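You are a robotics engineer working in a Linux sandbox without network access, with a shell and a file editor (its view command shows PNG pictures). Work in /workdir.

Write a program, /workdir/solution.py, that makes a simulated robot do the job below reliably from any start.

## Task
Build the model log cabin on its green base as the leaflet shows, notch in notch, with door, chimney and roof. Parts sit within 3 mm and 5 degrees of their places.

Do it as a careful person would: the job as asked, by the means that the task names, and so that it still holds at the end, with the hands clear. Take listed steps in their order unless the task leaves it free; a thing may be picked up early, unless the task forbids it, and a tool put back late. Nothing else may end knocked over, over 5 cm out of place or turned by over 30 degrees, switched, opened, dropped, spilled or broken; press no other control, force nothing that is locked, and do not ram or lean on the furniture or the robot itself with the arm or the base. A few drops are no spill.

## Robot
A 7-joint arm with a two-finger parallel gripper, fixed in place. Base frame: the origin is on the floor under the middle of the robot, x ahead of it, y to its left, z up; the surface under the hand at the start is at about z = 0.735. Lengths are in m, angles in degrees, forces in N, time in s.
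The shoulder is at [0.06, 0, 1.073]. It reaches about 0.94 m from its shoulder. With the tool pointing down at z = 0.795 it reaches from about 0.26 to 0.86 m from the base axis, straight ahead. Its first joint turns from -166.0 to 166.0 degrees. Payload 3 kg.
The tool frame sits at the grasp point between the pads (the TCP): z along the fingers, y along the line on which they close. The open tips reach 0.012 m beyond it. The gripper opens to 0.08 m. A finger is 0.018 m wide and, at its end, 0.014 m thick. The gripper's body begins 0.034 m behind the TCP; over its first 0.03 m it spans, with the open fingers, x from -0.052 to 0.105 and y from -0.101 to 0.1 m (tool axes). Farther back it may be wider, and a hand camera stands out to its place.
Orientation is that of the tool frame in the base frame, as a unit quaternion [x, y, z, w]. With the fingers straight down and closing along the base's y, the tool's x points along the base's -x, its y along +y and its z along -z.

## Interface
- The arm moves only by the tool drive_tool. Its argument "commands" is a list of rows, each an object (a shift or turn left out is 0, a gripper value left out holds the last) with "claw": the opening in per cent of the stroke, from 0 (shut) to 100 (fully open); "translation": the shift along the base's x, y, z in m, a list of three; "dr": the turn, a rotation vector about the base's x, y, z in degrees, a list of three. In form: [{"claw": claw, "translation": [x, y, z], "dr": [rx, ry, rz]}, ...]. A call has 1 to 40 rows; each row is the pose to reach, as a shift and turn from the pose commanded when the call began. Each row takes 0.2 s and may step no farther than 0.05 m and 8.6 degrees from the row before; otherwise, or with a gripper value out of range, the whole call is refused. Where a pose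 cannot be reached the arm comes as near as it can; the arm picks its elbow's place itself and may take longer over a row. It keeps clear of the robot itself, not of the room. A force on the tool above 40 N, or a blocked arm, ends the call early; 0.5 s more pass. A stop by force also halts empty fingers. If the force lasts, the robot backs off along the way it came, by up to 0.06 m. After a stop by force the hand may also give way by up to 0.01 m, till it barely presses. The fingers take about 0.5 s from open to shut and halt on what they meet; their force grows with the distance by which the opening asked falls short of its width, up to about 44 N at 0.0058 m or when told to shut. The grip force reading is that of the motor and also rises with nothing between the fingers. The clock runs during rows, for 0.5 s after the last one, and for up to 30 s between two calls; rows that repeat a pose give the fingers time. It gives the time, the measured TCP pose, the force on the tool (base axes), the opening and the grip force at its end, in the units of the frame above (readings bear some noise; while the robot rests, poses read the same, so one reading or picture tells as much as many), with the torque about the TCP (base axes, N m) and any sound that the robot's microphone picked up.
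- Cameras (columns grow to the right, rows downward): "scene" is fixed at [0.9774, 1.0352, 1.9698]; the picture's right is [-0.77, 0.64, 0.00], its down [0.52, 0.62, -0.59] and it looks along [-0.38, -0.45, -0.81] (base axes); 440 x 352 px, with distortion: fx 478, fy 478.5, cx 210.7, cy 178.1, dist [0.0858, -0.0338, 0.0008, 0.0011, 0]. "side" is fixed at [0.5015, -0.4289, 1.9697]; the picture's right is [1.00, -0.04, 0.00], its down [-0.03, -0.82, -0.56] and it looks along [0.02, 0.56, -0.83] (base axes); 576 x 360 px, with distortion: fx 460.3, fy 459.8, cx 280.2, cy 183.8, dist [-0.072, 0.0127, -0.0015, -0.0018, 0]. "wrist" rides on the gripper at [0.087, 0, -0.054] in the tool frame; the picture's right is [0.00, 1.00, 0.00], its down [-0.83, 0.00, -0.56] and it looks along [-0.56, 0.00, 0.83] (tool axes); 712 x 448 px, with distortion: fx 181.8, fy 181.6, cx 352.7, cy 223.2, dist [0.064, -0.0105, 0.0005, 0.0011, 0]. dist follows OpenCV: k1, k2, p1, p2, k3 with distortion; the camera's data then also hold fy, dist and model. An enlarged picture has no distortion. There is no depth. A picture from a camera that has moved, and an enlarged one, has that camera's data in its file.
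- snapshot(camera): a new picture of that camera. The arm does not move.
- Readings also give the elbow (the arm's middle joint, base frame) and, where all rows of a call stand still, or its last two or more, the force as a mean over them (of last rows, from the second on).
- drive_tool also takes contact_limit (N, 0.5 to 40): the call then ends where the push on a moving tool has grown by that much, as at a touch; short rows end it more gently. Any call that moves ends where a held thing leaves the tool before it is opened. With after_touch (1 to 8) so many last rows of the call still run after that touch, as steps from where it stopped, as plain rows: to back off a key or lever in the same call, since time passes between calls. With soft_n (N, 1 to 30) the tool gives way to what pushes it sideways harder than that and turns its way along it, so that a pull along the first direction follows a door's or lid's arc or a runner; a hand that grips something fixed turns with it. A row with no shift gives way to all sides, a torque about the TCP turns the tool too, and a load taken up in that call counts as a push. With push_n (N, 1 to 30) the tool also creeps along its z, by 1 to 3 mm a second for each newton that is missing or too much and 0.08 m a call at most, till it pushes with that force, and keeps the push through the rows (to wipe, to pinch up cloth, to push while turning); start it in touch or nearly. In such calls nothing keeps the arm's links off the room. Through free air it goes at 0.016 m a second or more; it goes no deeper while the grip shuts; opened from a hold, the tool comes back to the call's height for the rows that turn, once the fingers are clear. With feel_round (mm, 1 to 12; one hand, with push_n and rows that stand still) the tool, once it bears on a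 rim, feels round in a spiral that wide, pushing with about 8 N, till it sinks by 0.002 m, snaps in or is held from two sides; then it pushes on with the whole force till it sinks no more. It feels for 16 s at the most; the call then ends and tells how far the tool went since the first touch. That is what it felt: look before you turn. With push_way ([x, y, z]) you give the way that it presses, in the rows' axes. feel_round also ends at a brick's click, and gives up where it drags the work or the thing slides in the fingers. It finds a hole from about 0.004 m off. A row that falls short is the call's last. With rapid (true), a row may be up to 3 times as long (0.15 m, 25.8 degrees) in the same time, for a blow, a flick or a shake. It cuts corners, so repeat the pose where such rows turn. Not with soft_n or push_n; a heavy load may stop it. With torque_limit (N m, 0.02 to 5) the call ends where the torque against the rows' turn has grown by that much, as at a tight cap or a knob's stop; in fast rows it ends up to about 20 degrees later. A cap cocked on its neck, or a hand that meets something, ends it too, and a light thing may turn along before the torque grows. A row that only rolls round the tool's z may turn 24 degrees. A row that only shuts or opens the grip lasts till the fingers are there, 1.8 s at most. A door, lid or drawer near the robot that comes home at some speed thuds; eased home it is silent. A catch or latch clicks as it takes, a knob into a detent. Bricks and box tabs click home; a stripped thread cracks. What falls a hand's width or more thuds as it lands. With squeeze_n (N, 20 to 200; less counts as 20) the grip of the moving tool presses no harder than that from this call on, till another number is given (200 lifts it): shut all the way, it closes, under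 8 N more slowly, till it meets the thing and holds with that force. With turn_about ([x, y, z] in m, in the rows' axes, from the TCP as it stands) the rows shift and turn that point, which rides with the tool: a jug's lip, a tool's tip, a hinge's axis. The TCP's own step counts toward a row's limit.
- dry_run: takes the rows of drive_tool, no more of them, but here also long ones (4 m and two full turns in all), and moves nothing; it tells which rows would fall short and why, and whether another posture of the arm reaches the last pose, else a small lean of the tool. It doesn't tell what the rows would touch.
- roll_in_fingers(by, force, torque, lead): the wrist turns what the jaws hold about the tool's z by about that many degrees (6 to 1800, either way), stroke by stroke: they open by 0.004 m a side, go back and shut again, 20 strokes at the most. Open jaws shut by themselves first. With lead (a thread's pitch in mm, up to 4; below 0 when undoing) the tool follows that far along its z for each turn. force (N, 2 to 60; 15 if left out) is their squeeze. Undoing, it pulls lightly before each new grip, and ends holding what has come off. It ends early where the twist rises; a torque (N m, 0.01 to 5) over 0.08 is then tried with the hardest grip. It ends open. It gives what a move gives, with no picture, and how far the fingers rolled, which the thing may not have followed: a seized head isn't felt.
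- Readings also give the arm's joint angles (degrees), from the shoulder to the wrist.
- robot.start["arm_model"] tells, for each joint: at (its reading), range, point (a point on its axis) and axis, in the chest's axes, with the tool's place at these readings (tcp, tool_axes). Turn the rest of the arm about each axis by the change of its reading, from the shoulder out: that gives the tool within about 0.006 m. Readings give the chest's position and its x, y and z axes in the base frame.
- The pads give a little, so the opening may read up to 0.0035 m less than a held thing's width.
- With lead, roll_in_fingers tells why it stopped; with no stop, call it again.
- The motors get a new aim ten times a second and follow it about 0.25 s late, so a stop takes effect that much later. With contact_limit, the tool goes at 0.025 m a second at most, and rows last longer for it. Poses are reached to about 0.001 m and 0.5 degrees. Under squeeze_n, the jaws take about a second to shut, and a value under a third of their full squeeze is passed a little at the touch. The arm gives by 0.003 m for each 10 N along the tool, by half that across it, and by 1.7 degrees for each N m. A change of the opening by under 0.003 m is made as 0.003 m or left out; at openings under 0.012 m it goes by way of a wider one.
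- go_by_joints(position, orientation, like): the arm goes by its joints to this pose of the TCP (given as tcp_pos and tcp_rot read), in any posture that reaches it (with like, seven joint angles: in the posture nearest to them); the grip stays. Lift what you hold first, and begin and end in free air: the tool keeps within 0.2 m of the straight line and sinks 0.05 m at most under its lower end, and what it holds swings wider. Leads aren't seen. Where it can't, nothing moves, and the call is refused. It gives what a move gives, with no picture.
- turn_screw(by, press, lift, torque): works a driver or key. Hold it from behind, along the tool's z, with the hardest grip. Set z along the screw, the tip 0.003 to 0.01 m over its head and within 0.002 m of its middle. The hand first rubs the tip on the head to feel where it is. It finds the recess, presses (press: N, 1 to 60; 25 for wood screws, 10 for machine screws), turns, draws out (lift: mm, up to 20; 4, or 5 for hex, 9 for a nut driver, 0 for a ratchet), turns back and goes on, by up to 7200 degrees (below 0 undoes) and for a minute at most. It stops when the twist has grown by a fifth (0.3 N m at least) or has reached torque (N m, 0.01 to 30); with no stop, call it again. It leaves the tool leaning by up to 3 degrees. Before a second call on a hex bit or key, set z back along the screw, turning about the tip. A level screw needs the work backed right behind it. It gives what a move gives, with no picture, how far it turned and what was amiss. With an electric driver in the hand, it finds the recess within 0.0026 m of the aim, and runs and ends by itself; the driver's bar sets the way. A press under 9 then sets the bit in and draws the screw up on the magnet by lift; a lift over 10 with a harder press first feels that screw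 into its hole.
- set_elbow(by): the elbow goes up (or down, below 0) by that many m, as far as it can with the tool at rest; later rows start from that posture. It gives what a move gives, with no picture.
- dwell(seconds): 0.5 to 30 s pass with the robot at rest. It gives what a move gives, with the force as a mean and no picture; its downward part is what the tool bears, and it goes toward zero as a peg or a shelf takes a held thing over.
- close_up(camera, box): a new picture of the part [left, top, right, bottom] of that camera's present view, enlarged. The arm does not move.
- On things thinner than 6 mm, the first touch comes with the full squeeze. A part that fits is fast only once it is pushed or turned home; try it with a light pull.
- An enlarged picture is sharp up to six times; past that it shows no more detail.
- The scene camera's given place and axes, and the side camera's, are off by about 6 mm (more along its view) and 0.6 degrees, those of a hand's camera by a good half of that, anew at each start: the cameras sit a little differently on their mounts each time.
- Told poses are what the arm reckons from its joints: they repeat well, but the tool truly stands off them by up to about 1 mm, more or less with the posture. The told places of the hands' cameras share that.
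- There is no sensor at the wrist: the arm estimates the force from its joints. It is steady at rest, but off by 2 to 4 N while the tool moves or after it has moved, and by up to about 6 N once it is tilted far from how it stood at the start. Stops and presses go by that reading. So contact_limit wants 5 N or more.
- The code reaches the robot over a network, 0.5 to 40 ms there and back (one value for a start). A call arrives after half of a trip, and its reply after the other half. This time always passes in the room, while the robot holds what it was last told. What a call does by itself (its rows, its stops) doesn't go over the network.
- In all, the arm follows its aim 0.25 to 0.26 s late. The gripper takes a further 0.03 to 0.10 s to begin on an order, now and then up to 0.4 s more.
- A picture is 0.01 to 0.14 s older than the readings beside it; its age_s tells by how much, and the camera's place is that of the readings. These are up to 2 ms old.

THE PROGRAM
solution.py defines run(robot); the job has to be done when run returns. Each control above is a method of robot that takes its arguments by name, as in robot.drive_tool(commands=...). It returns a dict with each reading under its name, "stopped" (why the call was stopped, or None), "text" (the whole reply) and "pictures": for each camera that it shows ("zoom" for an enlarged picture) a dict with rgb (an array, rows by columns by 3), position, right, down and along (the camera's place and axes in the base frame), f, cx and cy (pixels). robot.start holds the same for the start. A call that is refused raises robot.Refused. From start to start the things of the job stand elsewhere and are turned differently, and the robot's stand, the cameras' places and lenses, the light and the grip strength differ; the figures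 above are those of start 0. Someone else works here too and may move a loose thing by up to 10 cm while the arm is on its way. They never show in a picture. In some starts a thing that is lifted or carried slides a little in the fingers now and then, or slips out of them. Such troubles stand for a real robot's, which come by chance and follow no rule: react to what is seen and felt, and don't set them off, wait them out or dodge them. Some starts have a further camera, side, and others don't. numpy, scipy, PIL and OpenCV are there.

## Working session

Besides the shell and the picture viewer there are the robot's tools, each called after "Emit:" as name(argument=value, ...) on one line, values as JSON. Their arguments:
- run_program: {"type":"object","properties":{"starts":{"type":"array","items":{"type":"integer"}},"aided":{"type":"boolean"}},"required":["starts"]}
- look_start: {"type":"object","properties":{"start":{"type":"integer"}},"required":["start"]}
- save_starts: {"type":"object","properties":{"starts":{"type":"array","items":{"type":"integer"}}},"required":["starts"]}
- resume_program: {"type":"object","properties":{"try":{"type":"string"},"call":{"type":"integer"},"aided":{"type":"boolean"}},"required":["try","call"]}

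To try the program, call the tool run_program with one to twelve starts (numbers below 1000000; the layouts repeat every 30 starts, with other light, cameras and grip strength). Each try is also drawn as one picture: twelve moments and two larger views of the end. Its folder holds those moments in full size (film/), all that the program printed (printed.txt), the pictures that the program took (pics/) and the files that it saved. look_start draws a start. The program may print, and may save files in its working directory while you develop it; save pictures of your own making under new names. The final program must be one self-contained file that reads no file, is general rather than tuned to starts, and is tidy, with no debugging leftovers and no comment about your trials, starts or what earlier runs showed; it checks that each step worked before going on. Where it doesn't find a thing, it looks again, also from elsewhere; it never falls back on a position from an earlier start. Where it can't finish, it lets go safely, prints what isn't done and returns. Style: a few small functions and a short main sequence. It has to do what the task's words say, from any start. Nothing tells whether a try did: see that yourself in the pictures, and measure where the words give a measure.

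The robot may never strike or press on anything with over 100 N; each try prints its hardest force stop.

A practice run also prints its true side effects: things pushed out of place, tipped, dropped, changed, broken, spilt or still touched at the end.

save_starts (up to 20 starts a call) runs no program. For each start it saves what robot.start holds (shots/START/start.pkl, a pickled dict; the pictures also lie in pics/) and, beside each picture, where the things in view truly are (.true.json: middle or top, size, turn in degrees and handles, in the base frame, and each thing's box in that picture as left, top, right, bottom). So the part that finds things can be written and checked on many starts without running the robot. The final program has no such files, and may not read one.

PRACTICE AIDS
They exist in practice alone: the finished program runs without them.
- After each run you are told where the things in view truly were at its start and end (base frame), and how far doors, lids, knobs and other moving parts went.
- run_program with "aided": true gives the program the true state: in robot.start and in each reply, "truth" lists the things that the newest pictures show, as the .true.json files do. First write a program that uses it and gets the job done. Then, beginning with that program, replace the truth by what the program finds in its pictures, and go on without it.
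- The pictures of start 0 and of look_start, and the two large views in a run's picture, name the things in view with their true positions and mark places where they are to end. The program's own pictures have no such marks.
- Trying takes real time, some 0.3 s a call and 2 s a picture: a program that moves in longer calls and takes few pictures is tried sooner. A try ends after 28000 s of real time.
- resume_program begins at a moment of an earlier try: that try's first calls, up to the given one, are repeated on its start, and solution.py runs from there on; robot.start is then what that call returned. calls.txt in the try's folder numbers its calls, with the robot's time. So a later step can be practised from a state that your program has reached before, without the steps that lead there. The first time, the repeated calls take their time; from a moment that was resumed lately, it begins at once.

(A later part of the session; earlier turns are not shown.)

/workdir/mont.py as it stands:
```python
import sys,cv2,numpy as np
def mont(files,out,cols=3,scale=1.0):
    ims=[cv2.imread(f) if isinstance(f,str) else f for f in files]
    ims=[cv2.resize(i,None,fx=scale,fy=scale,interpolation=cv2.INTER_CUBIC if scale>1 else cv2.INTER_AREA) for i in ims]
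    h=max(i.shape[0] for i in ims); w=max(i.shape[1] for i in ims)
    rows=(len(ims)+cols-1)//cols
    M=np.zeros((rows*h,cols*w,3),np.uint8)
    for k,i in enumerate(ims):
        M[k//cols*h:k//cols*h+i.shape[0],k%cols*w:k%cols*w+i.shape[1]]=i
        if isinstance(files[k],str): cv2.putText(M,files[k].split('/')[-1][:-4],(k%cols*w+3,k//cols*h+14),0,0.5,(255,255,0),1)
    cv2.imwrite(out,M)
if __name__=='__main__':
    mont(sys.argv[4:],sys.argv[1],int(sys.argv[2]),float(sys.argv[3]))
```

Emit:
run_program(starts=[0,1,7,10,12,16,18,22,24,26], aided=true)

```text
start 0: the program ran to its end; ended at 20 s after 19 calls; force stops 0; side effects: none; picture: runs/010_start0/film.png
truly, at the start (base frame, m): model cabin base middle [0.541, 0.418, 0.759], turned -45.0 degrees; long toy log middle [0.25, 0.469, 0.756], turned -45.0 degrees; long toy log middle [0.285, 0.504, 0.756], turned -45.0 degrees; short toy log middle [0.589, 0.13, 0.756], turned -45.0 degrees; short toy log middle [0.624, 0.165, 0.756], turned -45.0 degrees; long toy log middle [0.32, 0.54, 0.756], turned -45.0 degrees; long toy log middle [0.356, 0.575, 0.756], turned -45.0 degrees; short toy log middle [0.66, 0.2, 0.756], turned -45.0 degrees; short toy log middle [0.695, 0.236, 0.756], turned -45.0 degrees; long toy log middle [0.391, 0.61, 0.756], turned -45.0 degrees; long toy log middle [0.348, 0.802, 0.752], turned -80.0 degrees; toy gable middle [0.73, 0.271, 0.775], turned -45.0 degrees; toy roof panel middle [0.177, 0.723, 0.752], turned 125.0 degrees; toy gable middle [0.766, 0.306, 0.775], turned -45.0 degrees; toy roof panel middle [0.725, 0.05, 0.756], turned -128.0 degrees; toy ridge pole middle [0.426, 0.306, 0.752], turned -45.0 degrees
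truly, at the end (base frame, m): model cabin base middle [0.541, 0.418, 0.759], turned -45.0 degrees; long toy log middle [0.25, 0.469, 0.756], turned -45.0 degrees; long toy log middle [0.285, 0.504, 0.756], turned -45.0 degrees; short toy log middle [0.589, 0.13, 0.756], turned -45.0 degrees; short toy log middle [0.624, 0.165, 0.756], turned -45.0 degrees; long toy log middle [0.32, 0.54, 0.756], turned -45.0 degrees; long toy log middle [0.356, 0.575, 0.756], turned -45.0 degrees; short toy log middle [0.66, 0.2, 0.756], turned -45.0 degrees; short toy log middle [0.695, 0.236, 0.756], turned -45.0 degrees; long toy log middle [0.391, 0.61, 0.756], turned -45.0 degrees; long toy log middle [0.348, 0.802, 0.752], turned -80.0 degrees; toy gable middle [0.73, 0.271, 0.775], turned -45.0 degrees; toy roof panel middle [0.177, 0.723, 0.752], turned 125.0 degrees; toy gable middle [0.766, 0.306, 0.775], turned -45.0 degrees; toy roof panel middle [0.725, 0.05, 0.756], turned -128.0 degrees; toy ridge pole middle [0.426, 0.306, 0.752], turned -45.0 degrees
go t 1.4 err [-0.3 -0.5  0.2] [0. 0. 0.] fk [-0.2 -0.3 -0.9] None [42.9, -22.5, 1.1, 133.4, 0.4, 69.2, 43.7] [1.0, 0.9, 2.5] 0.0802 0.1
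jump [75. 12. -0. 94. -0. 74. 30.] t 3.9 err [ 0.4 -0.7  0.3] [ 0.19 -0.17  0.18] fk [ 0.2  0.1 -0.4] None [72.4, 11.9, 2.3, 94.1, -0.6, 73.8, 29.7] [1.9, 0.8, 0.0] 0.0802 0.0
jump [ 11.  19.   0.  84.  -0.  77. -34.] t 6.6 err [ 1.3 -1.1  0.2] [ 0.15 -0.06  0.03] fk [ 0.1 -0.3  0.3] None [10.7, 18.8, -0.1, 84.2, 0.1, 76.9, -34.4] [-0.3, 0.4, 0.2] 0.0802 0.2
jump [ 42.  -2.   0. 112.  -0.  70.  -3.] t 8.4 err [ 0.7 -0.5 -0.2] [ 0.04 -0.11  0.03] fk [-0.5  0.6  0.5] None [28.0, -2.5, 13.5, 112.3, 0.6, 70.0, -3.7] [0.5, 1.3, -0.6] 0.0802 0.0
jump [ 38.  20.  -0. 113.   0.  47.  83.] t 11.2 err [ 0.6 -0.6  0. ] [0.   0.   0.08] fk [-0.  -0.1 -0.1] None [36.5, 20.0, 1.5, 113.2, -0.7, 46.8, 83.3] [-0.1, 0.6, 0.0] 0.0802 0.0
jump [ 44.  19.   0. 114.   0.  46. -91.] t 16.7 err [-0.2 -0.3 -0.1] [ 0.04  0.11 -0.03] fk [ 0.2 -0.2  0.3] None [40.1, 19.3, 3.7, 114.3, -1.6, 46.4, -90.3] [1.4, 0.2, 2.7] 0.0802 0.0
jump [ 41.  24.   0. 107.   0.  49.  -4.] t 19.5 err [-0.2  0.6  0.3] [ 0.11  0.04 -0.08] fk [-0.5  0.6 -0.5] None [40.4, 24.2, 0.8, 106.6, -0.3, 49.2, -3.7] [1.0, 0.5, 0.1] 0.0802 0.0

start 1: the program ran to its end; ended at 20 s after 19 calls; force stops 0; side effects: none; picture: runs/010_start1/film.png
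truly, at the start (base frame, m): model cabin base middle [0.541, 0.348, 0.759], turned -45.0 degrees; long toy log middle [0.323, 0.246, 0.747], turned 138.0 degrees; long toy log middle [0.285, 0.434, 0.756], turned -45.0 degrees; short toy log middle [0.589, 0.059, 0.756], turned -45.0 degrees; short toy log middle [0.624, 0.094, 0.756], turned -45.0 degrees; long toy log middle [0.32, 0.469, 0.756], turned -45.0 degrees; long toy log middle [0.356, 0.504, 0.756], turned -45.0 degrees; short toy log middle [0.66, 0.13, 0.756], turned -45.0 degrees; short toy log middle [0.695, 0.165, 0.756], turned -45.0 degrees; long toy log middle [0.391, 0.54, 0.756], turned -45.0 degrees; long toy log middle [0.426, 0.575, 0.756], turned -45.0 degrees; toy gable middle [0.73, 0.2, 0.775], turned -45.0 degrees; toy roof panel middle [0.087, 0.647, 0.747], turned -147.0 degrees; toy gable middle [0.766, 0.236, 0.775], turned -45.0 degrees; toy roof panel middle [0.795, -0.04, 0.752], turned -172.0 degrees; toy ridge pole middle [0.426, 0.236, 0.752], turned -45.0 degrees
truly, at the end (base frame, m): model cabin base middle [0.541, 0.348, 0.759], turned -45.0 degrees; long toy log middle [0.323, 0.246, 0.747], turned 138.0 degrees; long toy log middle [0.285, 0.434, 0.756], turned -45.0 degrees; short toy log middle [0.589, 0.059, 0.756], turned -45.0 degrees; short toy log middle [0.624, 0.094, 0.756], turned -45.0 degrees; long toy log middle [0.32, 0.469, 0.756], turned -45.0 degrees; long toy log middle [0.356, 0.504, 0.756], turned -45.0 degrees; short toy log middle [0.66, 0.13, 0.756], turned -45.0 degrees; short toy log middle [0.695, 0.165, 0.756], turned -45.0 degrees; long toy log middle [0.391, 0.54, 0.756], turned -45.0 degrees; long toy log middle [0.426, 0.575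, 0.756], turned -45.0 degrees; toy gable middle [0.73, 0.2, 0.775], turned -45.0 degrees; toy roof panel middle [0.087, 0.647, 0.747], turned -147.0 degrees; toy gable middle [0.766, 0.236, 0.775], turned -45.0 degrees; toy roof panel middle [0.795, -0.04, 0.752], turned -172.0 degrees; toy ridge pole middle [0.426, 0.236, 0.752], turned -45.0 degrees
go t 1.4 err [-0.4 -0.1  0.6] [0. 0. 0.] fk [ 0.   0.3 -0.2] None [34.8, -25.8, 1.3, 136.1, 0.6, 69.7, 35.7] [-0.4, -0.7, -0.7] 0.0802 0.0
jump [ 73.  -0.  -0. 109.  -0.  71.  28.] t 3.2 err [-1.   0.8 -0.3] [-0.32 -0.13  0.03] fk [-0.2  0.2 -0.1] None [70.0, 0.2, 2.8, 109.2, -0.2, 70.8, 27.9] [0.3, 0.1, -2.3] 0.0802 0.0
jump [  5.  17.  -0.  87.  -0.  76. -40.] t 6.6 err [-0.5  0.4 -0.4] [-0.11 -0.04  0.03] fk [-0.1  0.8 -0.6] None [6.3, 16.6, -1.7, 87.6, 0.4, 75.8, -40.5] [0.6, 0.9, -1.5] 0.0802 0.1
jump [ 36. -10.  -0. 121.  -0.  69.  -9.] t 9.2 err [ 0.5 -0.3  0.1] [-0.11 -0.04  0.03] fk [-0.3  0.   0.1] None [34.7, -10.0, 1.0, 120.8, 0.1, 69.2, -9.4] [-1.1, 0.3, 0.3] 0.0802 0.2
jump [ 32.  14.  -0. 122.  -0.  44.  77.] t 12.0 err [ 0.8 -0.6  0.4] [-0.11  0.04  0.08] fk [-0.2  0.2 -0.3] None [33.2, 14.1, -0.8, 122.1, 0.2, 43.9, 77.1] [-0.6, -0.4, -1.0] 0.0802 0.0
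jump [ 38.  13.  -0. 124.  -0.  43. -97.] t 16.8 err [ 1.1 -0.4 -0.4] [-0.11  0.04  0.08] fk [-0.8  0.3 -0.7] None [36.7, 12.8, 1.8, 124.2, -0.7, 43.2, -96.2] [0.3, -0.2, -1.4] 0.0802 0.1
jump [ 36.  18.  -0. 117.  -0.  45.  -9.] t 19.8 err [ 0.9 -0.5 -0.3] [-0.04  0.11  0.03] fk [0.2 0.3 0.3] None [36.7, 17.7, -0.9, 116.7, 0.5, 45.7, -9.5] [-0.4, -0.3, -1.8] 0.0802 0.0

start 7: the program ran to its end; ended at 19 s after 19 calls; force stops 0; side effects: none; picture: runs/010_start7/film.png
truly, at the start (base frame, m): model cabin base middle [0.367, 0.447, 0.759], turned -45.0 degrees; long toy log middle [-0.038, 0.775, 0.747], turned 53.0 degrees; long toy log middle [0.111, 0.533, 0.756], turned -45.0 degrees; short toy log middle [0.416, 0.159, 0.756], turned -45.0 degrees; short toy log middle [0.451, 0.194, 0.756], turned -45.0 degrees; long toy log middle [0.146, 0.568, 0.756], turned -45.0 degrees; long toy log middle [0.182, 0.604, 0.756], turned -45.0 degrees; short toy log middle [0.486, 0.229, 0.756], turned -45.0 degrees; short toy log middle [0.522, 0.265, 0.756], turned -45.0 degrees; long toy log middle [0.217, 0.639, 0.756], turned -45.0 degrees; long toy log middle [0.261, 0.772, 0.752], turned 3.0 degrees; toy gable middle [0.557, 0.3, 0.775], turned -45.0 degrees; toy roof panel middle [0.022, 0.659, 0.756], turned 45.0 degrees; toy gable middle [0.592, 0.336, 0.775], turned -45.0 degrees; toy roof panel middle [0.544, 0.066, 0.756], turned -117.0 degrees; toy ridge pole middle [0.253, 0.335, 0.752], turned -45.0 degrees
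truly, at the end (base frame, m): model cabin base middle [0.367, 0.447, 0.759], turned -45.0 degrees; long toy log middle [0.111, 0.533, 0.756], turned -45.0 degrees; short toy log middle [0.416, 0.159, 0.756], turned -45.0 degrees; short toy log middle [0.451, 0.194, 0.756], turned -45.0 degrees; long toy log middle [0.146, 0.568, 0.756], turned -45.0 degrees; long toy log middle [0.182, 0.604, 0.756], turned -45.0 degrees; short toy log middle [0.486, 0.229, 0.756], turned -45.0 degrees; short toy log middle [0.522, 0.265, 0.756], turned -45.0 degrees; long toy log middle [0.217, 0.639, 0.756], turned -45.0 degrees; long toy log middle [0.261, 0.772, 0.752], turned 3.0 degrees; toy gable middle [0.557, 0.3, 0.775], turned -45.0 degrees; toy roof panel middle [0.022, 0.659, 0.756], turned 45.0 degrees; toy gable middle [0.592, 0.336, 0.775], turned -45.0 degrees; toy roof panel middle [0.544, 0.066, 0.756], turned -117.0 degrees; toy ridge pole middle [0.253, 0.335, 0.752], turned -45.0 degrees; toy chimney middle [0.732, 0.067, 0.751], turned -35.0 degrees
go t 1.2 err [-0.1  0.   0.8] [0. 0. 0.] fk [-0.4  0.  -0.1] None [72.0, -35.3, 12.7, 142.6, 7.7, 72.2, 80.0] [0.2, 0.1, 0.0] 0.08 0.0
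jump [91. 13. -0. 92. -0. 75. 46.] t 3.4 err [ 0.4  0.7 -0.6] [0.11 0.04 0.03] fk [-1.  -0.2  0.6] None [88.4, 13.4, 2.5, 92.0, -0.5, 74.5, 45.9] [1.0, -1.3, -0.3] 0.08 0.1
jump [ 18. -11.   0. 122.   0.  69. -27.] t 6.3 err [-0.1 -0.3 -0.2] [0.11 0.04 0.03] fk [-0.5  0.1 -0.1] None [17.9, -10.8, -0.1, 121.7, 0.1, 69.2, -27.2] [0.2, 1.0, 1.9] 0.08 0.1
jump [ 59. -18.   0. 129.   0.  69.  14.] t 8.5 err [-0.   0.2 -0.5] [-0.    0.    0.03] fk [ 0.1 -0.1  0.6] None [58.1, -17.9, 1.0, 128.8, 0.4, 69.1, 14.0] [0.2, -0.8, 0.8] 0.08 0.1
jump [ 53.   5.  -0. 135.   0.  40.  98.] t 11.2 err [ 0.8 -0.3  0. ] [ 0.15  0.06 -0.28] fk [ 0.1 -0.  -0. ] None [48.6, 5.1, 4.1, 135.0, -0.2, 39.8, 98.2] [-0.6, -0.7, 0.9] 0.08 0.0
jump [ 59.   7.   0. 133.   0.  41. -76.] t 16.1 err [ 0.4 -0.2 -0.1] [-0.   -0.   -0.03] fk [ 0.3 -1.  -0.3] None [54.3, 6.8, 5.0, 132.7, -0.9, 40.6, -75.0] [-0.7, -0.2, 0.4] 0.08 0.1
jump [ 56.  10.   0. 128.   0.  42.  11.] t 18.9 err [0.1 0.2 0.2] [-0.    0.    0.03] fk [-0.7 -0.3 -0.5] None [56.9, 10.1, -1.3, 128.0, 0.4, 42.0, 10.3] [-0.1, -0.2, 0.3] 0.08 0.1

start 10: the program ran to its end; ended at 20 s after 19 calls; force stops 0; side effects: none; picture: runs/010_start10/film.png
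truly, at the start (base frame, m): model cabin base middle [0.47, 0.418, 0.759], turned -45.0 degrees; long toy log middle [0.142, 0.444, 0.747], turned -42.0 degrees; long toy log middle [0.214, 0.504, 0.756], turned -45.0 degrees; short toy log middle [0.518, 0.129, 0.756], turned -45.0 degrees; short toy log middle [0.554, 0.165, 0.756], turned -45.0 degrees; long toy log middle [0.25, 0.54, 0.756], turned -45.0 degrees; long toy log middle [0.285, 0.575, 0.756], turned -45.0 degrees; short toy log middle [0.589, 0.2, 0.756], turned -45.0 degrees; short toy log middle [0.624, 0.235, 0.756], turned -45.0 degrees; long toy log middle [0.32, 0.61, 0.756], turned -45.0 degrees; long toy log middle [0.287, 0.814, 0.747], turned 149.0 degrees; toy gable middle [0.686, 0.246, 0.775], turned 129.0 degrees; toy roof panel middle [0.125, 0.704, 0.752], turned -19.0 degrees; toy gable middle [0.695, 0.306, 0.775], turned -45.0 degrees; toy roof panel middle [0.711, 0.024, 0.752], turned -25.0 degrees; toy ridge pole middle [0.303, 0.323, 0.752], turned -22.0 degrees
truly, at the end (base frame, m): model cabin base middle [0.47, 0.418, 0.759], turned -45.0 degrees; long toy log middle [0.142, 0.444, 0.747], turned -42.0 degrees; long toy log middle [0.214, 0.504, 0.756], turned -45.0 degrees; short toy log middle [0.518, 0.129, 0.756], turned -45.0 degrees; short toy log middle [0.554, 0.165, 0.756], turned -45.0 degrees; long toy log middle [0.25, 0.54, 0.756], turned -45.0 degrees; long toy log middle [0.285, 0.575, 0.756], turned -45.0 degrees; short toy log middle [0.589, 0.2, 0.756], turned -45.0 degrees; short toy log middle [0.624, 0.235, 0.756], turned -45.0 degrees; long toy log middle [0.32, 0.61, 0.756], turned -45.0 degrees; long toy log middle [0.287, 0.814, 0.747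], turned 149.0 degrees; toy gable middle [0.686, 0.246, 0.775], turned 129.0 degrees; toy roof panel middle [0.125, 0.704, 0.752], turned -19.0 degrees; toy gable middle [0.695, 0.306, 0.775], turned -45.0 degrees; toy roof panel middle [0.711, 0.024, 0.752], turned -25.0 degrees; toy ridge pole middle [0.303, 0.323, 0.752], turned -22.0 degrees
go t 1.4 err [-0.2 -0.3  0.2] [0. 0. 0.] fk [ 0.1 -0.3 -0.3] None [34.0, -22.0, 0.7, 132.9, 0.3, 69.2, 34.6] [-1.1, 0.0, 1.5] 0.0801 0.0
jump [81.  9.  0. 98.  0. 73. 36.] t 3.3 err [-1.7  0.3 -0.3] [-0.11 -0.04  0.18] fk [ 0.3 -0.2  0.3] None [78.5, 9.3, 2.8, 97.6, -0.5, 73.1, 36.3] [-0.3, -0.5, 0.8] 0.0801 0.1
jump [ 12.   5.   0. 103.   0.  72. -33.] t 6.2 err [-0.1 -0.3 -0. ] [ 0.15 -0.06  0.03] fk [0.4 0.3 0.1] None [15.3, 5.4, -3.4, 102.7, 0.5, 71.9, -33.3] [0.0, 1.4, 2.2] 0.0801 0.0
jump [ 47. -11.   0. 122.   0.  69.   2.] t 8.7 err [ 0.5 -0.1  0.1] [0.11 0.04 0.03] fk [ 0.2  0.1 -0. ] None [45.0, -11.1, 2.0, 122.0, 0.5, 69.1, 1.7] [-0.2, -1.1, 2.1] 0.0801 0.1
jump [ 43.  12.  -0. 125.   0.  43.  88.] t 12.2 err [ 0.1 -0.2  0. ] [-0.12  0.3  -0.03] fk [-0.6  0.3  0.2] None [41.7, 12.1, 0.9, 125.0, -0.2, 43.2, 87.6] [-1.5, 0.0, 2.4] 0.0801 0.1
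jump [ 49.  12.   0. 125.   0.  43. -86.] t 17.0 err [ 0.1 -0.6  0.2] [-0.09 -0.21  0.23] fk [ 0.9 -0.4  0.3] None [43.5, 12.1, 5.2, 125.1, -1.9, 42.8, -85.2] [0.9, 1.0, 1.4] 0.0801 0.0
jump [ 46.  16.   0. 119.   0.  45.   1.] t 19.8 err [ 0.2 -0.1  0. ] [-0.19  0.17 -0.08] fk [ 0.8 -0.4  0.6] None [45.8, 16.4, -0.3, 118.6, 0.2, 45.1, 0.6] [-0.1, 0.4, 1.8] 0.0801 0.2

start 12: the program ran to its end; ended at 21 s after 19 calls; force stops 0; side effects: none; picture: runs/010_start12/film.png
truly, at the start (base frame, m): model cabin base middle [0.541, 0.489, 0.759], turned -45.0 degrees; long toy log middle [0.232, 0.489, 0.747], turned -48.0 degrees; long toy log middle [0.285, 0.575, 0.756], turned -45.0 degrees; short toy log middle [0.589, 0.2, 0.756], turned -45.0 degrees; short toy log middle [0.624, 0.235, 0.756], turned -45.0 degrees; long toy log middle [0.32, 0.61, 0.756], turned -45.0 degrees; long toy log middle [0.356, 0.646, 0.756], turned -45.0 degrees; short toy log middle [0.66, 0.271, 0.756], turned -45.0 degrees; short toy log middle [0.671, 0.329, 0.756], turned -45.0 degrees; long toy log middle [0.391, 0.681, 0.756], turned -45.0 degrees; long toy log middle [0.426, 0.716, 0.756], turned -45.0 degrees; toy gable middle [0.73, 0.342, 0.775], turned -45.0 degrees; toy roof panel middle [0.17, 0.786, 0.752], turned -63.0 degrees; toy gable middle [0.766, 0.377, 0.775], turned -45.0 degrees; toy roof panel middle [0.775, 0.12, 0.752], turned 117.0 degrees; toy ridge pole middle [0.381, 0.316, 0.743], turned 121.0 degrees
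truly, at the end (base frame, m): model cabin base middle [0.541, 0.489, 0.759], turned -45.0 degrees; long toy log middle [0.232, 0.489, 0.747], turned -48.0 degrees; long toy log middle [0.285, 0.575, 0.756], turned -45.0 degrees; short toy log middle [0.589, 0.2, 0.756], turned -45.0 degrees; short toy log middle [0.624, 0.235, 0.756], turned -45.0 degrees; long toy log middle [0.32, 0.61, 0.756], turned -45.0 degrees; long toy log middle [0.356, 0.646, 0.756], turned -45.0 degrees; short toy log middle [0.66, 0.271, 0.756], turned -45.0 degrees; short toy log middle [0.671, 0.329, 0.756], turned -45.0 degrees; long toy log middle [0.391, 0.681, 0.756], turned -45.0 degrees; long toy log middle [0.426, 0.716, 0.756], turned -45.0 degrees; toy gable middle [0.73, 0.342, 0.775], turned -45.0 degrees; toy roof panel middle [0.17, 0.786, 0.752], turned -63.0 degrees; toy gable middle [0.766, 0.377, 0.775], turned -45.0 degrees; toy roof panel middle [0.775, 0.12, 0.752], turned 117.0 degrees; toy ridge pole middle [0.381, 0.316, 0.743], turned 121.0 degrees
go t 1.2 err [-0.1 -0.2 -0.1] [0. 0. 0.] fk [ 0.1 -0.2 -0.1] None [49.3, -7.0, 1.3, 117.9, 0.1, 69.1, 50.6] [1.6, -0.1, -2.9] 0.0801 0.0
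jump [76. 27. -0. 72.  0. 81. 31.] t 4.0 err [ 0.5 -0.2  0.3] [-0.11 -0.04  0.03] fk [-0.3  0.2  0.3] None [73.7, 26.8, 3.2, 72.2, -1.4, 81.1, 31.7] [-1.1, -1.3, -0.8] 0.0801 0.0
jump [ 17.  22.  -0.  79.   0.  79. -28.] t 7.2 err [0.2 0.5 0.1] [-0.15  0.06  0.03] fk [-0.2 -0.1  0.2] None [16.7, 22.4, 0.1, 78.9, -0.2, 78.8, -28.3] [0.4, -1.8, -1.8] 0.0801 0.1
jump [ 47.   6.  -0. 101.  -0.  72.   2.] t 9.6 err [ 0.9 -0.2  0.2] [-0.    0.    0.03] fk [ 0.5 -0.2  0.5] None [44.9, 6.5, 1.9, 101.2, -0.2, 72.2, 2.0] [1.5, 0.3, -3.0] 0.0801 0.0
jump [ 43.  27.  -0. 102.   0.  51.  88.] t 13.2 err [0.5 0.2 0.4] [-0.21  0.09  0.08] fk [-0.3 -0.   0.6] None [43.9, 27.3, -1.1, 101.4, 0.6, 51.5, 87.5] [-0.1, -0.5, 0.2] 0.0801 0.1
jump [ 48.  27.  -0. 102.   0.  51. -87.] t 18.0 err [-0.1 -0.2  0.3] [ 0.15  0.06 -0.03] fk [-0.9 -0.  -0.2] None [46.0, 27.2, 2.4, 101.8, -1.1, 51.0, -86.2] [1.1, -1.4, -1.7] 0.0801 0.1
jump [46. 32. -0. 94.  0. 54.  1.] t 20.8 err [-0.2 -0.6  0.3] [ 0.19 -0.17 -0.08] fk [-0.2 -0.2 -0.1] None [46.6, 32.0, -1.3, 93.9, 0.8, 54.0, 0.1] [-0.1, -0.2, -1.1] 0.0801 0.1

start 16: the program ran to its end; ended at 22 s after 19 calls; force stops 0; side effects: none; picture: runs/010_start16/film.png
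truly, at the start (base frame, m): model cabin base middle [0.678, -0.087, 0.759], turned -90.0 degrees; long toy log middle [0.452, 0.214, 0.747], turned 82.0 degrees; long toy log middle [0.558, 0.155, 0.756], turned -90.0 degrees; short toy log middle [0.505, -0.367, 0.756], turned -94.0 degrees; short toy log middle [0.558, -0.325, 0.756], turned -90.0 degrees; long toy log middle [0.608, 0.155, 0.756], turned -90.0 degrees; long toy log middle [0.658, 0.155, 0.756], turned -90.0 degrees; short toy log middle [0.608, -0.325, 0.756], turned -90.0 degrees; short toy log middle [0.658, -0.325, 0.756], turned -90.0 degrees; long toy log middle [0.708, 0.155, 0.756], turned -90.0 degrees; long toy log middle [0.758, 0.155, 0.756], turned -90.0 degrees; toy gable middle [0.708, -0.325, 0.775], turned -90.0 degrees; toy roof panel middle [0.573, 0.362, 0.754], turned 179.0 degrees; toy gable middle [0.758, -0.325, 0.775], turned -90.0 degrees; toy roof panel middle [0.606, -0.517, 0.756], turned -164.0 degrees; toy ridge pole middle [0.457, -0.038, 0.743], turned 83.0 degrees
truly, at the end (base frame, m): model cabin base middle [0.678, -0.087, 0.759], turned -90.0 degrees; long toy log middle [0.452, 0.214, 0.747], turned 82.0 degrees; long toy log middle [0.558, 0.155, 0.756], turned -90.0 degrees; short toy log middle [0.505, -0.367, 0.756], turned -94.0 degrees; short toy log middle [0.558, -0.325, 0.756], turned -90.0 degrees; long toy log middle [0.608, 0.155, 0.756], turned -90.0 degrees; long toy log middle [0.658, 0.155, 0.756], turned -90.0 degrees; short toy log middle [0.608, -0.325, 0.756], turned -90.0 degrees; short toy log middle [0.658, -0.325, 0.756], turned -90.0 degrees; long toy log middle [0.708, 0.155, 0.756], turned -90.0 degrees; long toy log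 middle [0.758, 0.155, 0.756], turned -90.0 degrees; toy gable middle [0.708, -0.325, 0.775], turned -90.0 degrees; toy roof panel middle [0.573, 0.362, 0.754], turned 179.0 degrees; toy gable middle [0.758, -0.325, 0.775], turned -90.0 degrees; toy roof panel middle [0.606, -0.517, 0.756], turned -164.0 degrees; toy ridge pole middle [0.457, -0.038, 0.743], turned 83.0 degrees
go t 1.6 err [-0.1  0.3  0.1] [0. 0. 0.] fk [-0.2 -0.2  1. ] None [-35.8, -10.0, -3.1, 121.0, -0.6, 68.9, -38.7] [2.5, 0.2, -0.9] 0.08 0.1
jump [ 27.   6.   0. 102.   0.  72.  27.] t 4.8 err [ 0.1 -0.3  0.1] [0. 0. 0.] fk [0.  0.2 0.4] None [23.8, 5.6, 3.1, 102.4, -0.3, 72.0, 27.0] [1.6, -1.7, 1.3] 0.08 0.1
jump [-38.  21.  -0.  81.   0.  78. -38.] t 8.1 err [0.6 1.2 0.6] [0. 0. 0.] fk [-0.4 -0.6  0.7] None [-37.6, 20.8, -0.5, 81.2, 0.2, 77.9, -38.0] [2.4, -1.0, 0.4] 0.08 0.1
jump [ -8.  -5.   0. 115.   0.  70.  -8.] t 10.5 err [ 0.4 -0.9 -0. ] [0. 0. 0.] fk [ 0.  -0.   0.6] None [-8.1, -4.6, 0.1, 114.8, 0.0, 69.8, -8.0] [1.1, -0.7, 0.4] 0.08 0.1
jump [-11.  18.   0. 116.   0.  46.  79.] t 14.0 err [0.5 0.  0.4] [-0.24 -0.08  0.16] fk [0.  0.4 0.4] None [-9.3, 18.4, -1.9, 115.6, 0.6, 45.9, 78.2] [0.7, -0.8, -0.4] 0.08 0.1
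jump [ -5.  17.   0. 118.   0.  45. -95.] t 18.8 err [-0.2 -0.1 -0.2] [-0.    0.16 -0.08] fk [0.  0.5 0.1] None [-6.3, 17.2, 0.9, 117.5, -0.4, 45.5, -95.1] [2.0, -0.8, -0.3] 0.08 0.1
jump [ -8.  22.   0. 110.   0.  48.  -8.] t 21.6 err [0.1 0.3 0.4] [ 0.11  0.   -0.11] fk [-0.2 -0.4 -0.5] None [-6.4, 22.2, -1.7, 109.8, 1.0, 48.1, -8.5] [-0.3, -1.0, -0.9] 0.08 0.0

start 18: the program ran to its end; ended at 18 s after 19 calls; force stops 0; side effects: none; picture: runs/010_start18/film.png
truly, at the start (base frame, m): model cabin base middle [0.472, 0.415, 0.759], turned -45.0 degrees; long toy log middle [0.181, 0.468, 0.756], turned -45.0 degrees; long toy log middle [0.217, 0.503, 0.756], turned -45.0 degrees; short toy log middle [0.518, 0.126, 0.756], turned -45.0 degrees; short toy log middle [0.554, 0.161, 0.756], turned -45.0 degrees; long toy log middle [0.253, 0.538, 0.756], turned -45.0 degrees; long toy log middle [0.288, 0.573, 0.756], turned -45.0 degrees; short toy log middle [0.59, 0.196, 0.756], turned -45.0 degrees; short toy log middle [0.625, 0.231, 0.756], turned -45.0 degrees; long toy log middle [0.324, 0.608, 0.756], turned -45.0 degrees; long toy log middle [0.362, 0.747, 0.752], turned -163.0 degrees; toy gable middle [0.661, 0.266, 0.775], turned -45.0 degrees; toy roof panel middle [0.092, 0.632, 0.756], turned -157.0 degrees; toy gable middle [0.696, 0.301, 0.775], turned -45.0 degrees; toy roof panel middle [0.701, 0.048, 0.752], turned -52.0 degrees; toy ridge pole middle [0.357, 0.304, 0.752], turned -45.0 degrees
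truly, at the end (base frame, m): model cabin base middle [0.472, 0.415, 0.759], turned -45.0 degrees; long toy log middle [0.181, 0.468, 0.756], turned -45.0 degrees; long toy log middle [0.217, 0.503, 0.756], turned -45.0 degrees; short toy log middle [0.518, 0.126, 0.756], turned -45.0 degrees; short toy log middle [0.554, 0.161, 0.756], turned -45.0 degrees; long toy log middle [0.253, 0.538, 0.756], turned -45.0 degrees; long toy log middle [0.288, 0.573, 0.756], turned -45.0 degrees; short toy log middle [0.59, 0.196, 0.756], turned -45.0 degrees; short toy log middle [0.625, 0.231, 0.756], turned -45.0 degrees; long toy log middle [0.324, 0.608, 0.756], turned -45.0 degrees; long toy log middle [0.362, 0.747, 0.752], turned -163.0 degrees; toy gable middle [0.661, 0.266, 0.775], turned -45.0 degrees; toy roof panel middle [0.092, 0.632, 0.756], turned -157.0 degrees; toy gable middle [0.696, 0.301, 0.775], turned -45.0 degrees; toy roof panel middle [0.701, 0.048, 0.752], turned -52.0 degrees; toy ridge pole middle [0.357, 0.304, 0.752], turned -45.0 degrees
go t 1.2 err [ 0.4 -0.2  0. ] [0. 0. 0.] fk [0.  0.1 0.2] None [76.7, -13.3, 1.0, 124.6, 0.2, 68.6, 77.6] [0.1, -0.6, 0.0] 0.0799 0.1
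jump [81.  9. -0. 98.  0. 73. 36.] t 2.9 err [-0.4 -0.1 -0.3] [-0.19  0.17  0.18] fk [ 0.5 -0.  -0.7] None [77.7, 9.0, 3.2, 98.1, -0.4, 73.2, 35.8] [-0.5, 0.5, 0.4] 0.0799 0.0
jump [ 12.   6.  -0. 102.   0.  72. -33.] t 5.8 err [ 0.6 -0.1 -0.2] [-0.04  0.11  0.03] fk [-0.1  0.2  0.4] None [18.8, 5.8, -7.4, 102.2, 0.8, 72.2, -34.0] [-0.5, 1.5, 2.0] 0.0799 0.1
jump [ 47. -11.   0. 122.   0.  69.   2.] t 7.5 err [-1.4  0.8  0.3] [ 0.11  0.04 -0.08] fk [ 0.2 -0.1 -0. ] None [45.1, -11.4, 1.7, 122.3, 0.5, 69.1, 1.7] [0.2, -0.6, 2.4] 0.0799 0.2
jump [ 42.  12.   0. 125.   0.  43.  87.] t 10.3 err [ 0.5 -0.2 -0.5] [0.04 0.11 0.23] fk [-0.2  0.9  0.5] None [41.5, 12.1, 0.7, 125.1, -0.1, 42.9, 87.0] [-0.2, -1.3, -0.8] 0.0799 0.0
jump [ 48.  12.   0. 125.   0.  43. -87.] t 15.2 err [0.3 0.  0.2] [-0.19 -0.17 -0.18] fk [0.  0.  0.2] None [47.1, 12.0, 1.3, 125.2, -0.7, 42.8, -85.9] [-1.2, -0.4, 0.8] 0.0799 0.2
jump [ 45.  16.   0. 119.   0.  45.   0.] t 18.0 err [0.1 0.2 0.2] [-0.17 -0.19 -0.33] fk [-0.5  0.3 -0.3] None [47.5, 16.3, -2.2, 118.9, 0.6, 44.9, 0.2] [-1.2, -1.0, 1.6] 0.0799 0.1

start 22: the program ran to its end; ended at 19 s after 19 calls; force stops 0; side effects: none; picture: runs/010_start22/film.png
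truly, at the start (base frame, m): model cabin base middle [0.434, 0.383, 0.759], turned -45.0 degrees; long toy log middle [0.12, 0.429, 0.756], turned -54.0 degrees; long toy log middle [0.179, 0.469, 0.756], turned -45.0 degrees; short toy log middle [0.483, 0.094, 0.756], turned -45.0 degrees; short toy log middle [0.518, 0.13, 0.756], turned -45.0 degrees; long toy log middle [0.214, 0.504, 0.756], turned -45.0 degrees; long toy log middle [0.25, 0.54, 0.756], turned -45.0 degrees; short toy log middle [0.554, 0.165, 0.756], turned -45.0 degrees; short toy log middle [0.589, 0.2, 0.756], turned -45.0 degrees; long toy log middle [0.285, 0.575, 0.756], turned -45.0 degrees; long toy log middle [0.336, 0.771, 0.747], turned -26.0 degrees; toy gable middle [0.624, 0.236, 0.775], turned -45.0 degrees; toy roof panel middle [0.074, 0.633, 0.752], turned -53.0 degrees; toy gable middle [0.66, 0.271, 0.775], turned -45.0 degrees; toy roof panel middle [0.67, 0.005, 0.756], turned 30.0 degrees; toy ridge pole middle [0.288, 0.294, 0.752], turned 121.0 degrees
truly, at the end (base frame, m): model cabin base middle [0.434, 0.383, 0.759], turned -45.0 degrees; long toy log middle [0.12, 0.429, 0.756], turned -54.0 degrees; long toy log middle [0.179, 0.469, 0.756], turned -45.0 degrees; short toy log middle [0.483, 0.094, 0.756], turned -45.0 degrees; short toy log middle [0.518, 0.13, 0.756], turned -45.0 degrees; long toy log middle [0.214, 0.504, 0.756], turned -45.0 degrees; long toy log middle [0.25, 0.54, 0.756], turned -45.0 degrees; short toy log middle [0.554, 0.165, 0.756], turned -45.0 degrees; short toy log middle [0.589, 0.2, 0.756], turned -45.0 degrees; long toy log middle [0.285, 0.575, 0.756], turned -45.0 degrees; long toy log middle [0.336, 0.771, 0.747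], turned -26.0 degrees; toy gable middle [0.624, 0.236, 0.775], turned -45.0 degrees; toy roof panel middle [0.074, 0.633, 0.752], turned -53.0 degrees; toy gable middle [0.66, 0.271, 0.775], turned -45.0 degrees; toy roof panel middle [0.67, 0.005, 0.756], turned 30.0 degrees; toy ridge pole middle [0.288, 0.294, 0.752], turned 121.0 degrees
go t 1.2 err [-0.3 -0.4  0.3] [0. 0. 0.] fk [-0.3  0.5 -0.2] None [-4.4, -19.0, -1.7, 130.1, -0.6, 68.9, -5.9] [1.5, 0.5, -0.4] 0.08 0.0
jump [ 84.   2.   0. 107.  -0.  71.  39.] t 4.5 err [-0.6  0.1 -0.2] [0.11 0.04 0.03] fk [ 0.7 -0.3 -0.2] None [68.2, 2.2, 16.0, 106.9, -0.7, 70.9, 39.5] [1.4, 0.9, 0.9] 0.08 0.0
jump [  9.  -2.   0. 112.  -0.  70. -36.] t 7.2 err [-0.  -0.3  0.3] [-0.04  0.11  0.03] fk [ 0.1 -0.  -0.5] None [26.2, -2.0, -16.7, 111.7, -0.6, 70.4, -35.4] [0.3, 0.4, 0.2] 0.08 0.0
jump [ 48. -20.  -0. 131.  -0.  69.   3.] t 8.8 err [-0.1 -0.1 -0.4] [-0.08 -0.41 -0.08] fk [-0.1 -0.2 -0.5] None [46.1, -20.1, 1.4, 131.0, 0.2, 69.0, 2.4] [1.2, 0.4, 1.2] 0.08 0.1
jump [ 42.   5.  -0. 135.  -0.  40.  87.] t 11.6 err [ 0.3  0.4 -0.7] [-0.06  0.15  0.08] fk [-0.6 -0.  -0.3] None [36.9, 5.0, 5.5, 135.2, -0.6, 40.1, 87.7] [1.6, 0.5, -0.5] 0.08 0.1
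jump [ 49.   5.  -0. 135.  -0.  40. -86.] t 16.4 err [ 0.4  0.1 -0.3] [-0.26 -0.02 -0.03] fk [0.1 0.4 0.5] None [46.5, 5.0, 2.7, 135.0, -0.6, 40.1, -85.2] [1.1, 0.3, 1.2] 0.08 0.1
jump [ 46.   9.  -0. 129.  -0.  42.   1.] t 19.2 err [ 0.3 -0.2  0.1] [0.11 0.04 0.03] fk [-0.5 -0.3 -0.8] None [48.4, 9.1, -2.7, 129.5, 0.8, 41.5, 0.1] [-0.3, 1.1, 0.0] 0.08 0.2

start 24: the program ran to its end; ended at 19 s after 19 calls; force stops 0; side effects: none; picture: runs/010_start24/film.png
truly, at the start (base frame, m): model cabin base middle [0.528, 0.013, 0.759], turned -90.0 degrees; long toy log middle [0.358, 0.255, 0.756], turned -90.0 degrees; long toy log middle [0.408, 0.255, 0.756], turned -90.0 degrees; short toy log middle [0.358, -0.225, 0.756], turned -90.0 degrees; short toy log middle [0.408, -0.225, 0.756], turned -90.0 degrees; long toy log middle [0.458, 0.255, 0.756], turned -90.0 degrees; long toy log middle [0.508, 0.255, 0.756], turned -90.0 degrees; short toy log middle [0.458, -0.225, 0.756], turned -90.0 degrees; short toy log middle [0.508, -0.225, 0.756], turned -90.0 degrees; long toy log middle [0.558, 0.255, 0.756], turned -90.0 degrees; long toy log middle [0.661, 0.418, 0.752], turned -123.0 degrees; toy gable middle [0.558, -0.225, 0.775], turned -90.0 degrees; toy roof panel middle [0.429, 0.439, 0.756], turned -41.0 degrees; toy gable middle [0.608, -0.225, 0.775], turned -90.0 degrees; toy roof panel middle [0.353, -0.4, 0.753], turned -135.0 degrees; toy ridge pole middle [0.342, 0.045, 0.752], turned -96.0 degrees
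truly, at the end (base frame, m): model cabin base middle [0.528, 0.013, 0.759], turned -90.0 degrees; long toy log middle [0.358, 0.255, 0.756], turned -90.0 degrees; long toy log middle [0.408, 0.255, 0.756], turned -90.0 degrees; short toy log middle [0.358, -0.225, 0.756], turned -90.0 degrees; short toy log middle [0.408, -0.225, 0.756], turned -90.0 degrees; long toy log middle [0.458, 0.255, 0.756], turned -90.0 degrees; long toy log middle [0.508, 0.255, 0.756], turned -90.0 degrees; short toy log middle [0.458, -0.225, 0.756], turned -90.0 degrees; short toy log middle [0.508, -0.225, 0.756], turned -90.0 degrees; long toy log middle [0.558, 0.255, 0.756], turned -90.0 degrees; long toy log middle [0.661, 0.418, 0.752], turned -123.0 degrees; toy gable middle [0.558, -0.225, 0.775], turned -90.0 degrees; toy roof panel middle [0.429, 0.439, 0.756], turned -41.0 degrees; toy gable middle [0.608, -0.225, 0.775], turned -90.0 degrees; toy roof panel middle [0.353, -0.4, 0.753], turned -135.0 degrees; toy ridge pole middle [0.342, 0.045, 0.752], turned -96.0 degrees
go t 1.4 err [-0.1 -1.1  0. ] [ 0.   -0.11  0.  ] fk [-0.   0.1  0.3] None [28.0, -22.6, 0.6, 133.4, 0.2, 69.1, 28.5] [-0.8, 1.0, 1.2] 0.08 0.0
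jump [ 44.  -6.   0. 116.   0.  70.  44.] t 2.6 err [-0.3  1.7  0.1] [-0.23  0.    0.11] fk [ 0.4 -0.3 -0.3] None [42.7, -5.6, 1.5, 116.0, 0.0, 69.7, 44.2] [-0.5, -0.4, 1.7] 0.08 0.0
jump [-40. -12.  -0. 123.   0.  69. -40.] t 6.0 err [-0.2 -0.5 -0. ] [ 0.   -0.11  0.  ] fk [-0.3  0.1 -0.4] None [-40.4, -12.0, 0.6, 123.0, 0.2, 69.0, -39.9] [-1.0, 0.6, 1.2] 0.08 0.1
jump [  4. -32.  -0. 141.   0.  71.   4.] t 8.2 err [-0.5  0.6  0.2] [ 0.   -0.11  0.  ] fk [ 0.3  0.4 -0. ] None [3.7, -32.4, 0.4, 141.1, 0.2, 71.2, 3.9] [0.7, 0.2, -1.5] 0.08 0.1
jump [ -2.  -5.   0. 148.   0.  37.  88.] t 11.0 err [-0.   0.1 -0.1] [ 0.08 -0.08 -0.  ] fk [-0.2  0.1 -0. ] None [-5.4, -5.4, 3.3, 148.3, 0.7, 37.0, 87.3] [-1.6, -1.4, 0.7] 0.08 0.0
jump [  6.  -5.   0. 148.   0.  37. -84.] t 15.8 err [ 0.2 -0.3  0.3] [ 0.16 -0.    0.16] fk [-0.1  0.1  0.2] None [7.8, -5.1, -2.2, 147.8, -0.2, 37.3, -84.3] [-2.1, -0.3, 1.3] 0.08 0.0
jump [  2.  -1.   0. 143.   0.  38.   2.] t 18.6 err [-0.1 -0.3  0.1] [ 0.23  0.   -0.11] fk [-0.2  0.2 -0.3] None [2.9, -0.8, -1.3, 142.7, 0.3, 38.1, 1.4] [-0.6, 2.0, 0.3] 0.08 0.0

start 26: the program ran to its end; ended at 20 s after 19 calls; force stops 0; side effects: none; picture: runs/010_start26/film.png
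truly, at the start (base frame, m): model cabin base middle [0.505, 0.312, 0.759], turned -45.0 degrees; long toy log middle [0.226, 0.329, 0.756], turned 153.0 degrees; long toy log middle [0.25, 0.398, 0.756], turned -45.0 degrees; short toy log middle [0.554, 0.023, 0.756], turned -45.0 degrees; short toy log middle [0.589, 0.059, 0.756], turned -45.0 degrees; long toy log middle [0.285, 0.434, 0.756], turned -45.0 degrees; long toy log middle [0.32, 0.469, 0.756], turned -45.0 degrees; short toy log middle [0.668, 0.057, 0.756], turned -38.0 degrees; short toy log middle [0.66, 0.13, 0.756], turned -45.0 degrees; long toy log middle [0.356, 0.504, 0.756], turned -45.0 degrees; long toy log middle [0.355, 0.733, 0.747], turned -38.0 degrees; toy gable middle [0.794, 0.098, 0.775], turned -134.0 degrees; toy roof panel middle [0.118, 0.603, 0.752], turned -93.0 degrees; toy gable middle [0.73, 0.2, 0.775], turned -45.0 degrees; toy roof panel middle [0.71, -0.114, 0.752], turned 55.0 degrees; toy ridge pole middle [0.391, 0.2, 0.752], turned -45.0 degrees
truly, at the end (base frame, m): model cabin base middle [0.505, 0.312, 0.759], turned -45.0 degrees; long toy log middle [0.226, 0.329, 0.756], turned 153.0 degrees; long toy log middle [0.25, 0.398, 0.756], turned -45.0 degrees; short toy log middle [0.554, 0.023, 0.756], turned -45.0 degrees; short toy log middle [0.589, 0.059, 0.756], turned -45.0 degrees; long toy log middle [0.285, 0.434, 0.756], turned -45.0 degrees; long toy log middle [0.32, 0.469, 0.756], turned -45.0 degrees; short toy log middle [0.668, 0.057, 0.756], turned -38.0 degrees; short toy log middle [0.66, 0.13, 0.756], turned -45.0 degrees; long toy log middle [0.356, 0.504, 0.756], turned -45.0 degrees; long toy log middle [0.355, 0.733, 0.747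], turned -38.0 degrees; toy gable middle [0.794, 0.098, 0.775], turned -134.0 degrees; toy roof panel middle [0.118, 0.603, 0.752], turned -93.0 degrees; toy gable middle [0.73, 0.2, 0.775], turned -45.0 degrees; toy roof panel middle [0.71, -0.114, 0.752], turned 55.0 degrees; toy ridge pole middle [0.391, 0.2, 0.752], turned -45.0 degrees
go t 1.4 err [ 0.2 -0.3 -0.1] [0. 0. 0.] fk [0.  0.4 0.1] None [-9.5, -37.9, -0.9, 145.3, -0.6, 72.5, -10.1] [-0.9, 0.0, -0.9] 0.0801 0.1
jump [ 75.  -8.  -0. 118.  -0.  69.  30.] t 4.7 err [-0.5 -0.  -0.3] [ 0.15 -0.06  0.03] fk [0.3 0.3 0.3] None [73.6, -7.9, 1.6, 118.6, 0.2, 69.1, 30.2] [1.7, 0.0, -0.8] 0.0801 0.2
jump [  2.   9.   0.  97.  -0.  73. -43.] t 7.7 err [ 0.2 -0.2 -0.4] [ 0.15 -0.06 -0.08] fk [ 0.3 -1.   0.1] None [2.4, 9.4, -1.0, 97.5, 0.3, 73.0, -43.5] [-0.7, 0.8, -0.3] 0.0801 0.0
jump [ 35. -19.  -0. 130.  -0.  69. -10.] t 9.5 err [-0.7  0.1 -0. ] [ 0.13 -0.32 -0.08] fk [0.1 0.9 0.1] None [35.6, -19.0, -0.6, 129.9, -0.3, 68.8, -9.8] [0.1, 0.5, -0.1] 0.0801 0.1
jump [ 31.   7.  -0. 133.  -0.  41.  76.] t 12.4 err [ 0.2 -0.1  0.2] [ 0.11 -0.04 -0.18] fk [ 0.3 -0.1  0.1] None [28.6, 6.8, 2.6, 132.6, -0.4, 40.5, 76.7] [-0.2, 0.5, 0.8] 0.0801 0.1
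jump [ 38.   5.  -0. 135.  -0.  40. -97.] t 17.2 err [0.5 0.1 0. ] [ 0.21 -0.09 -0.18] fk [0.4 0.4 0.2] None [34.3, 5.3, 3.5, 134.7, -0.4, 39.8, -96.8] [0.1, -0.5, -1.8] 0.0801 0.0
jump [ 35.  10.  -0. 128.  -0.  42. -10.] t 20.0 err [-0.   0.3 -0.2] [0.11 0.04 0.03] fk [ 0.8 -0.4  0.6] None [37.5, 10.2, -2.5, 127.8, 0.8, 41.9, -10.5] [0.2, -0.1, 0.7] 0.0801 0.1
```

```bash
cd /workdir && ls runs/010_start7 runs/010_start7/pics | tr '\n' ' '; python3 mont.py tmp/m.png 3 0.8 runs/010_start7/pics/*zoom.png
```

```text
runs/010_start7: calls.txt film film.png pics printed.txt solution.py  runs/010_start7/pics: 000_scene.json 000_scene.png 000_side.json 000_side.png 000_wrist.json 000_wrist.png 001_zoom.json 001_zoom.png 004_zoom.json 004_zoom.png 005_zoom.json 005_zoom.png 008_zoom.json 008_zoom.png 009_zoom.json 009_zoom.png 011_zoom.json 011_zoom.png 012_zoom.json 012_zoom.png 014_zoom.json 014_zoom.png 017_zoom.json 017_zoom.png 019_zoom.json 019_zoom.png 020_zoom.json 020_zoom.png 021_zoom.json 021_zoom.png 
```

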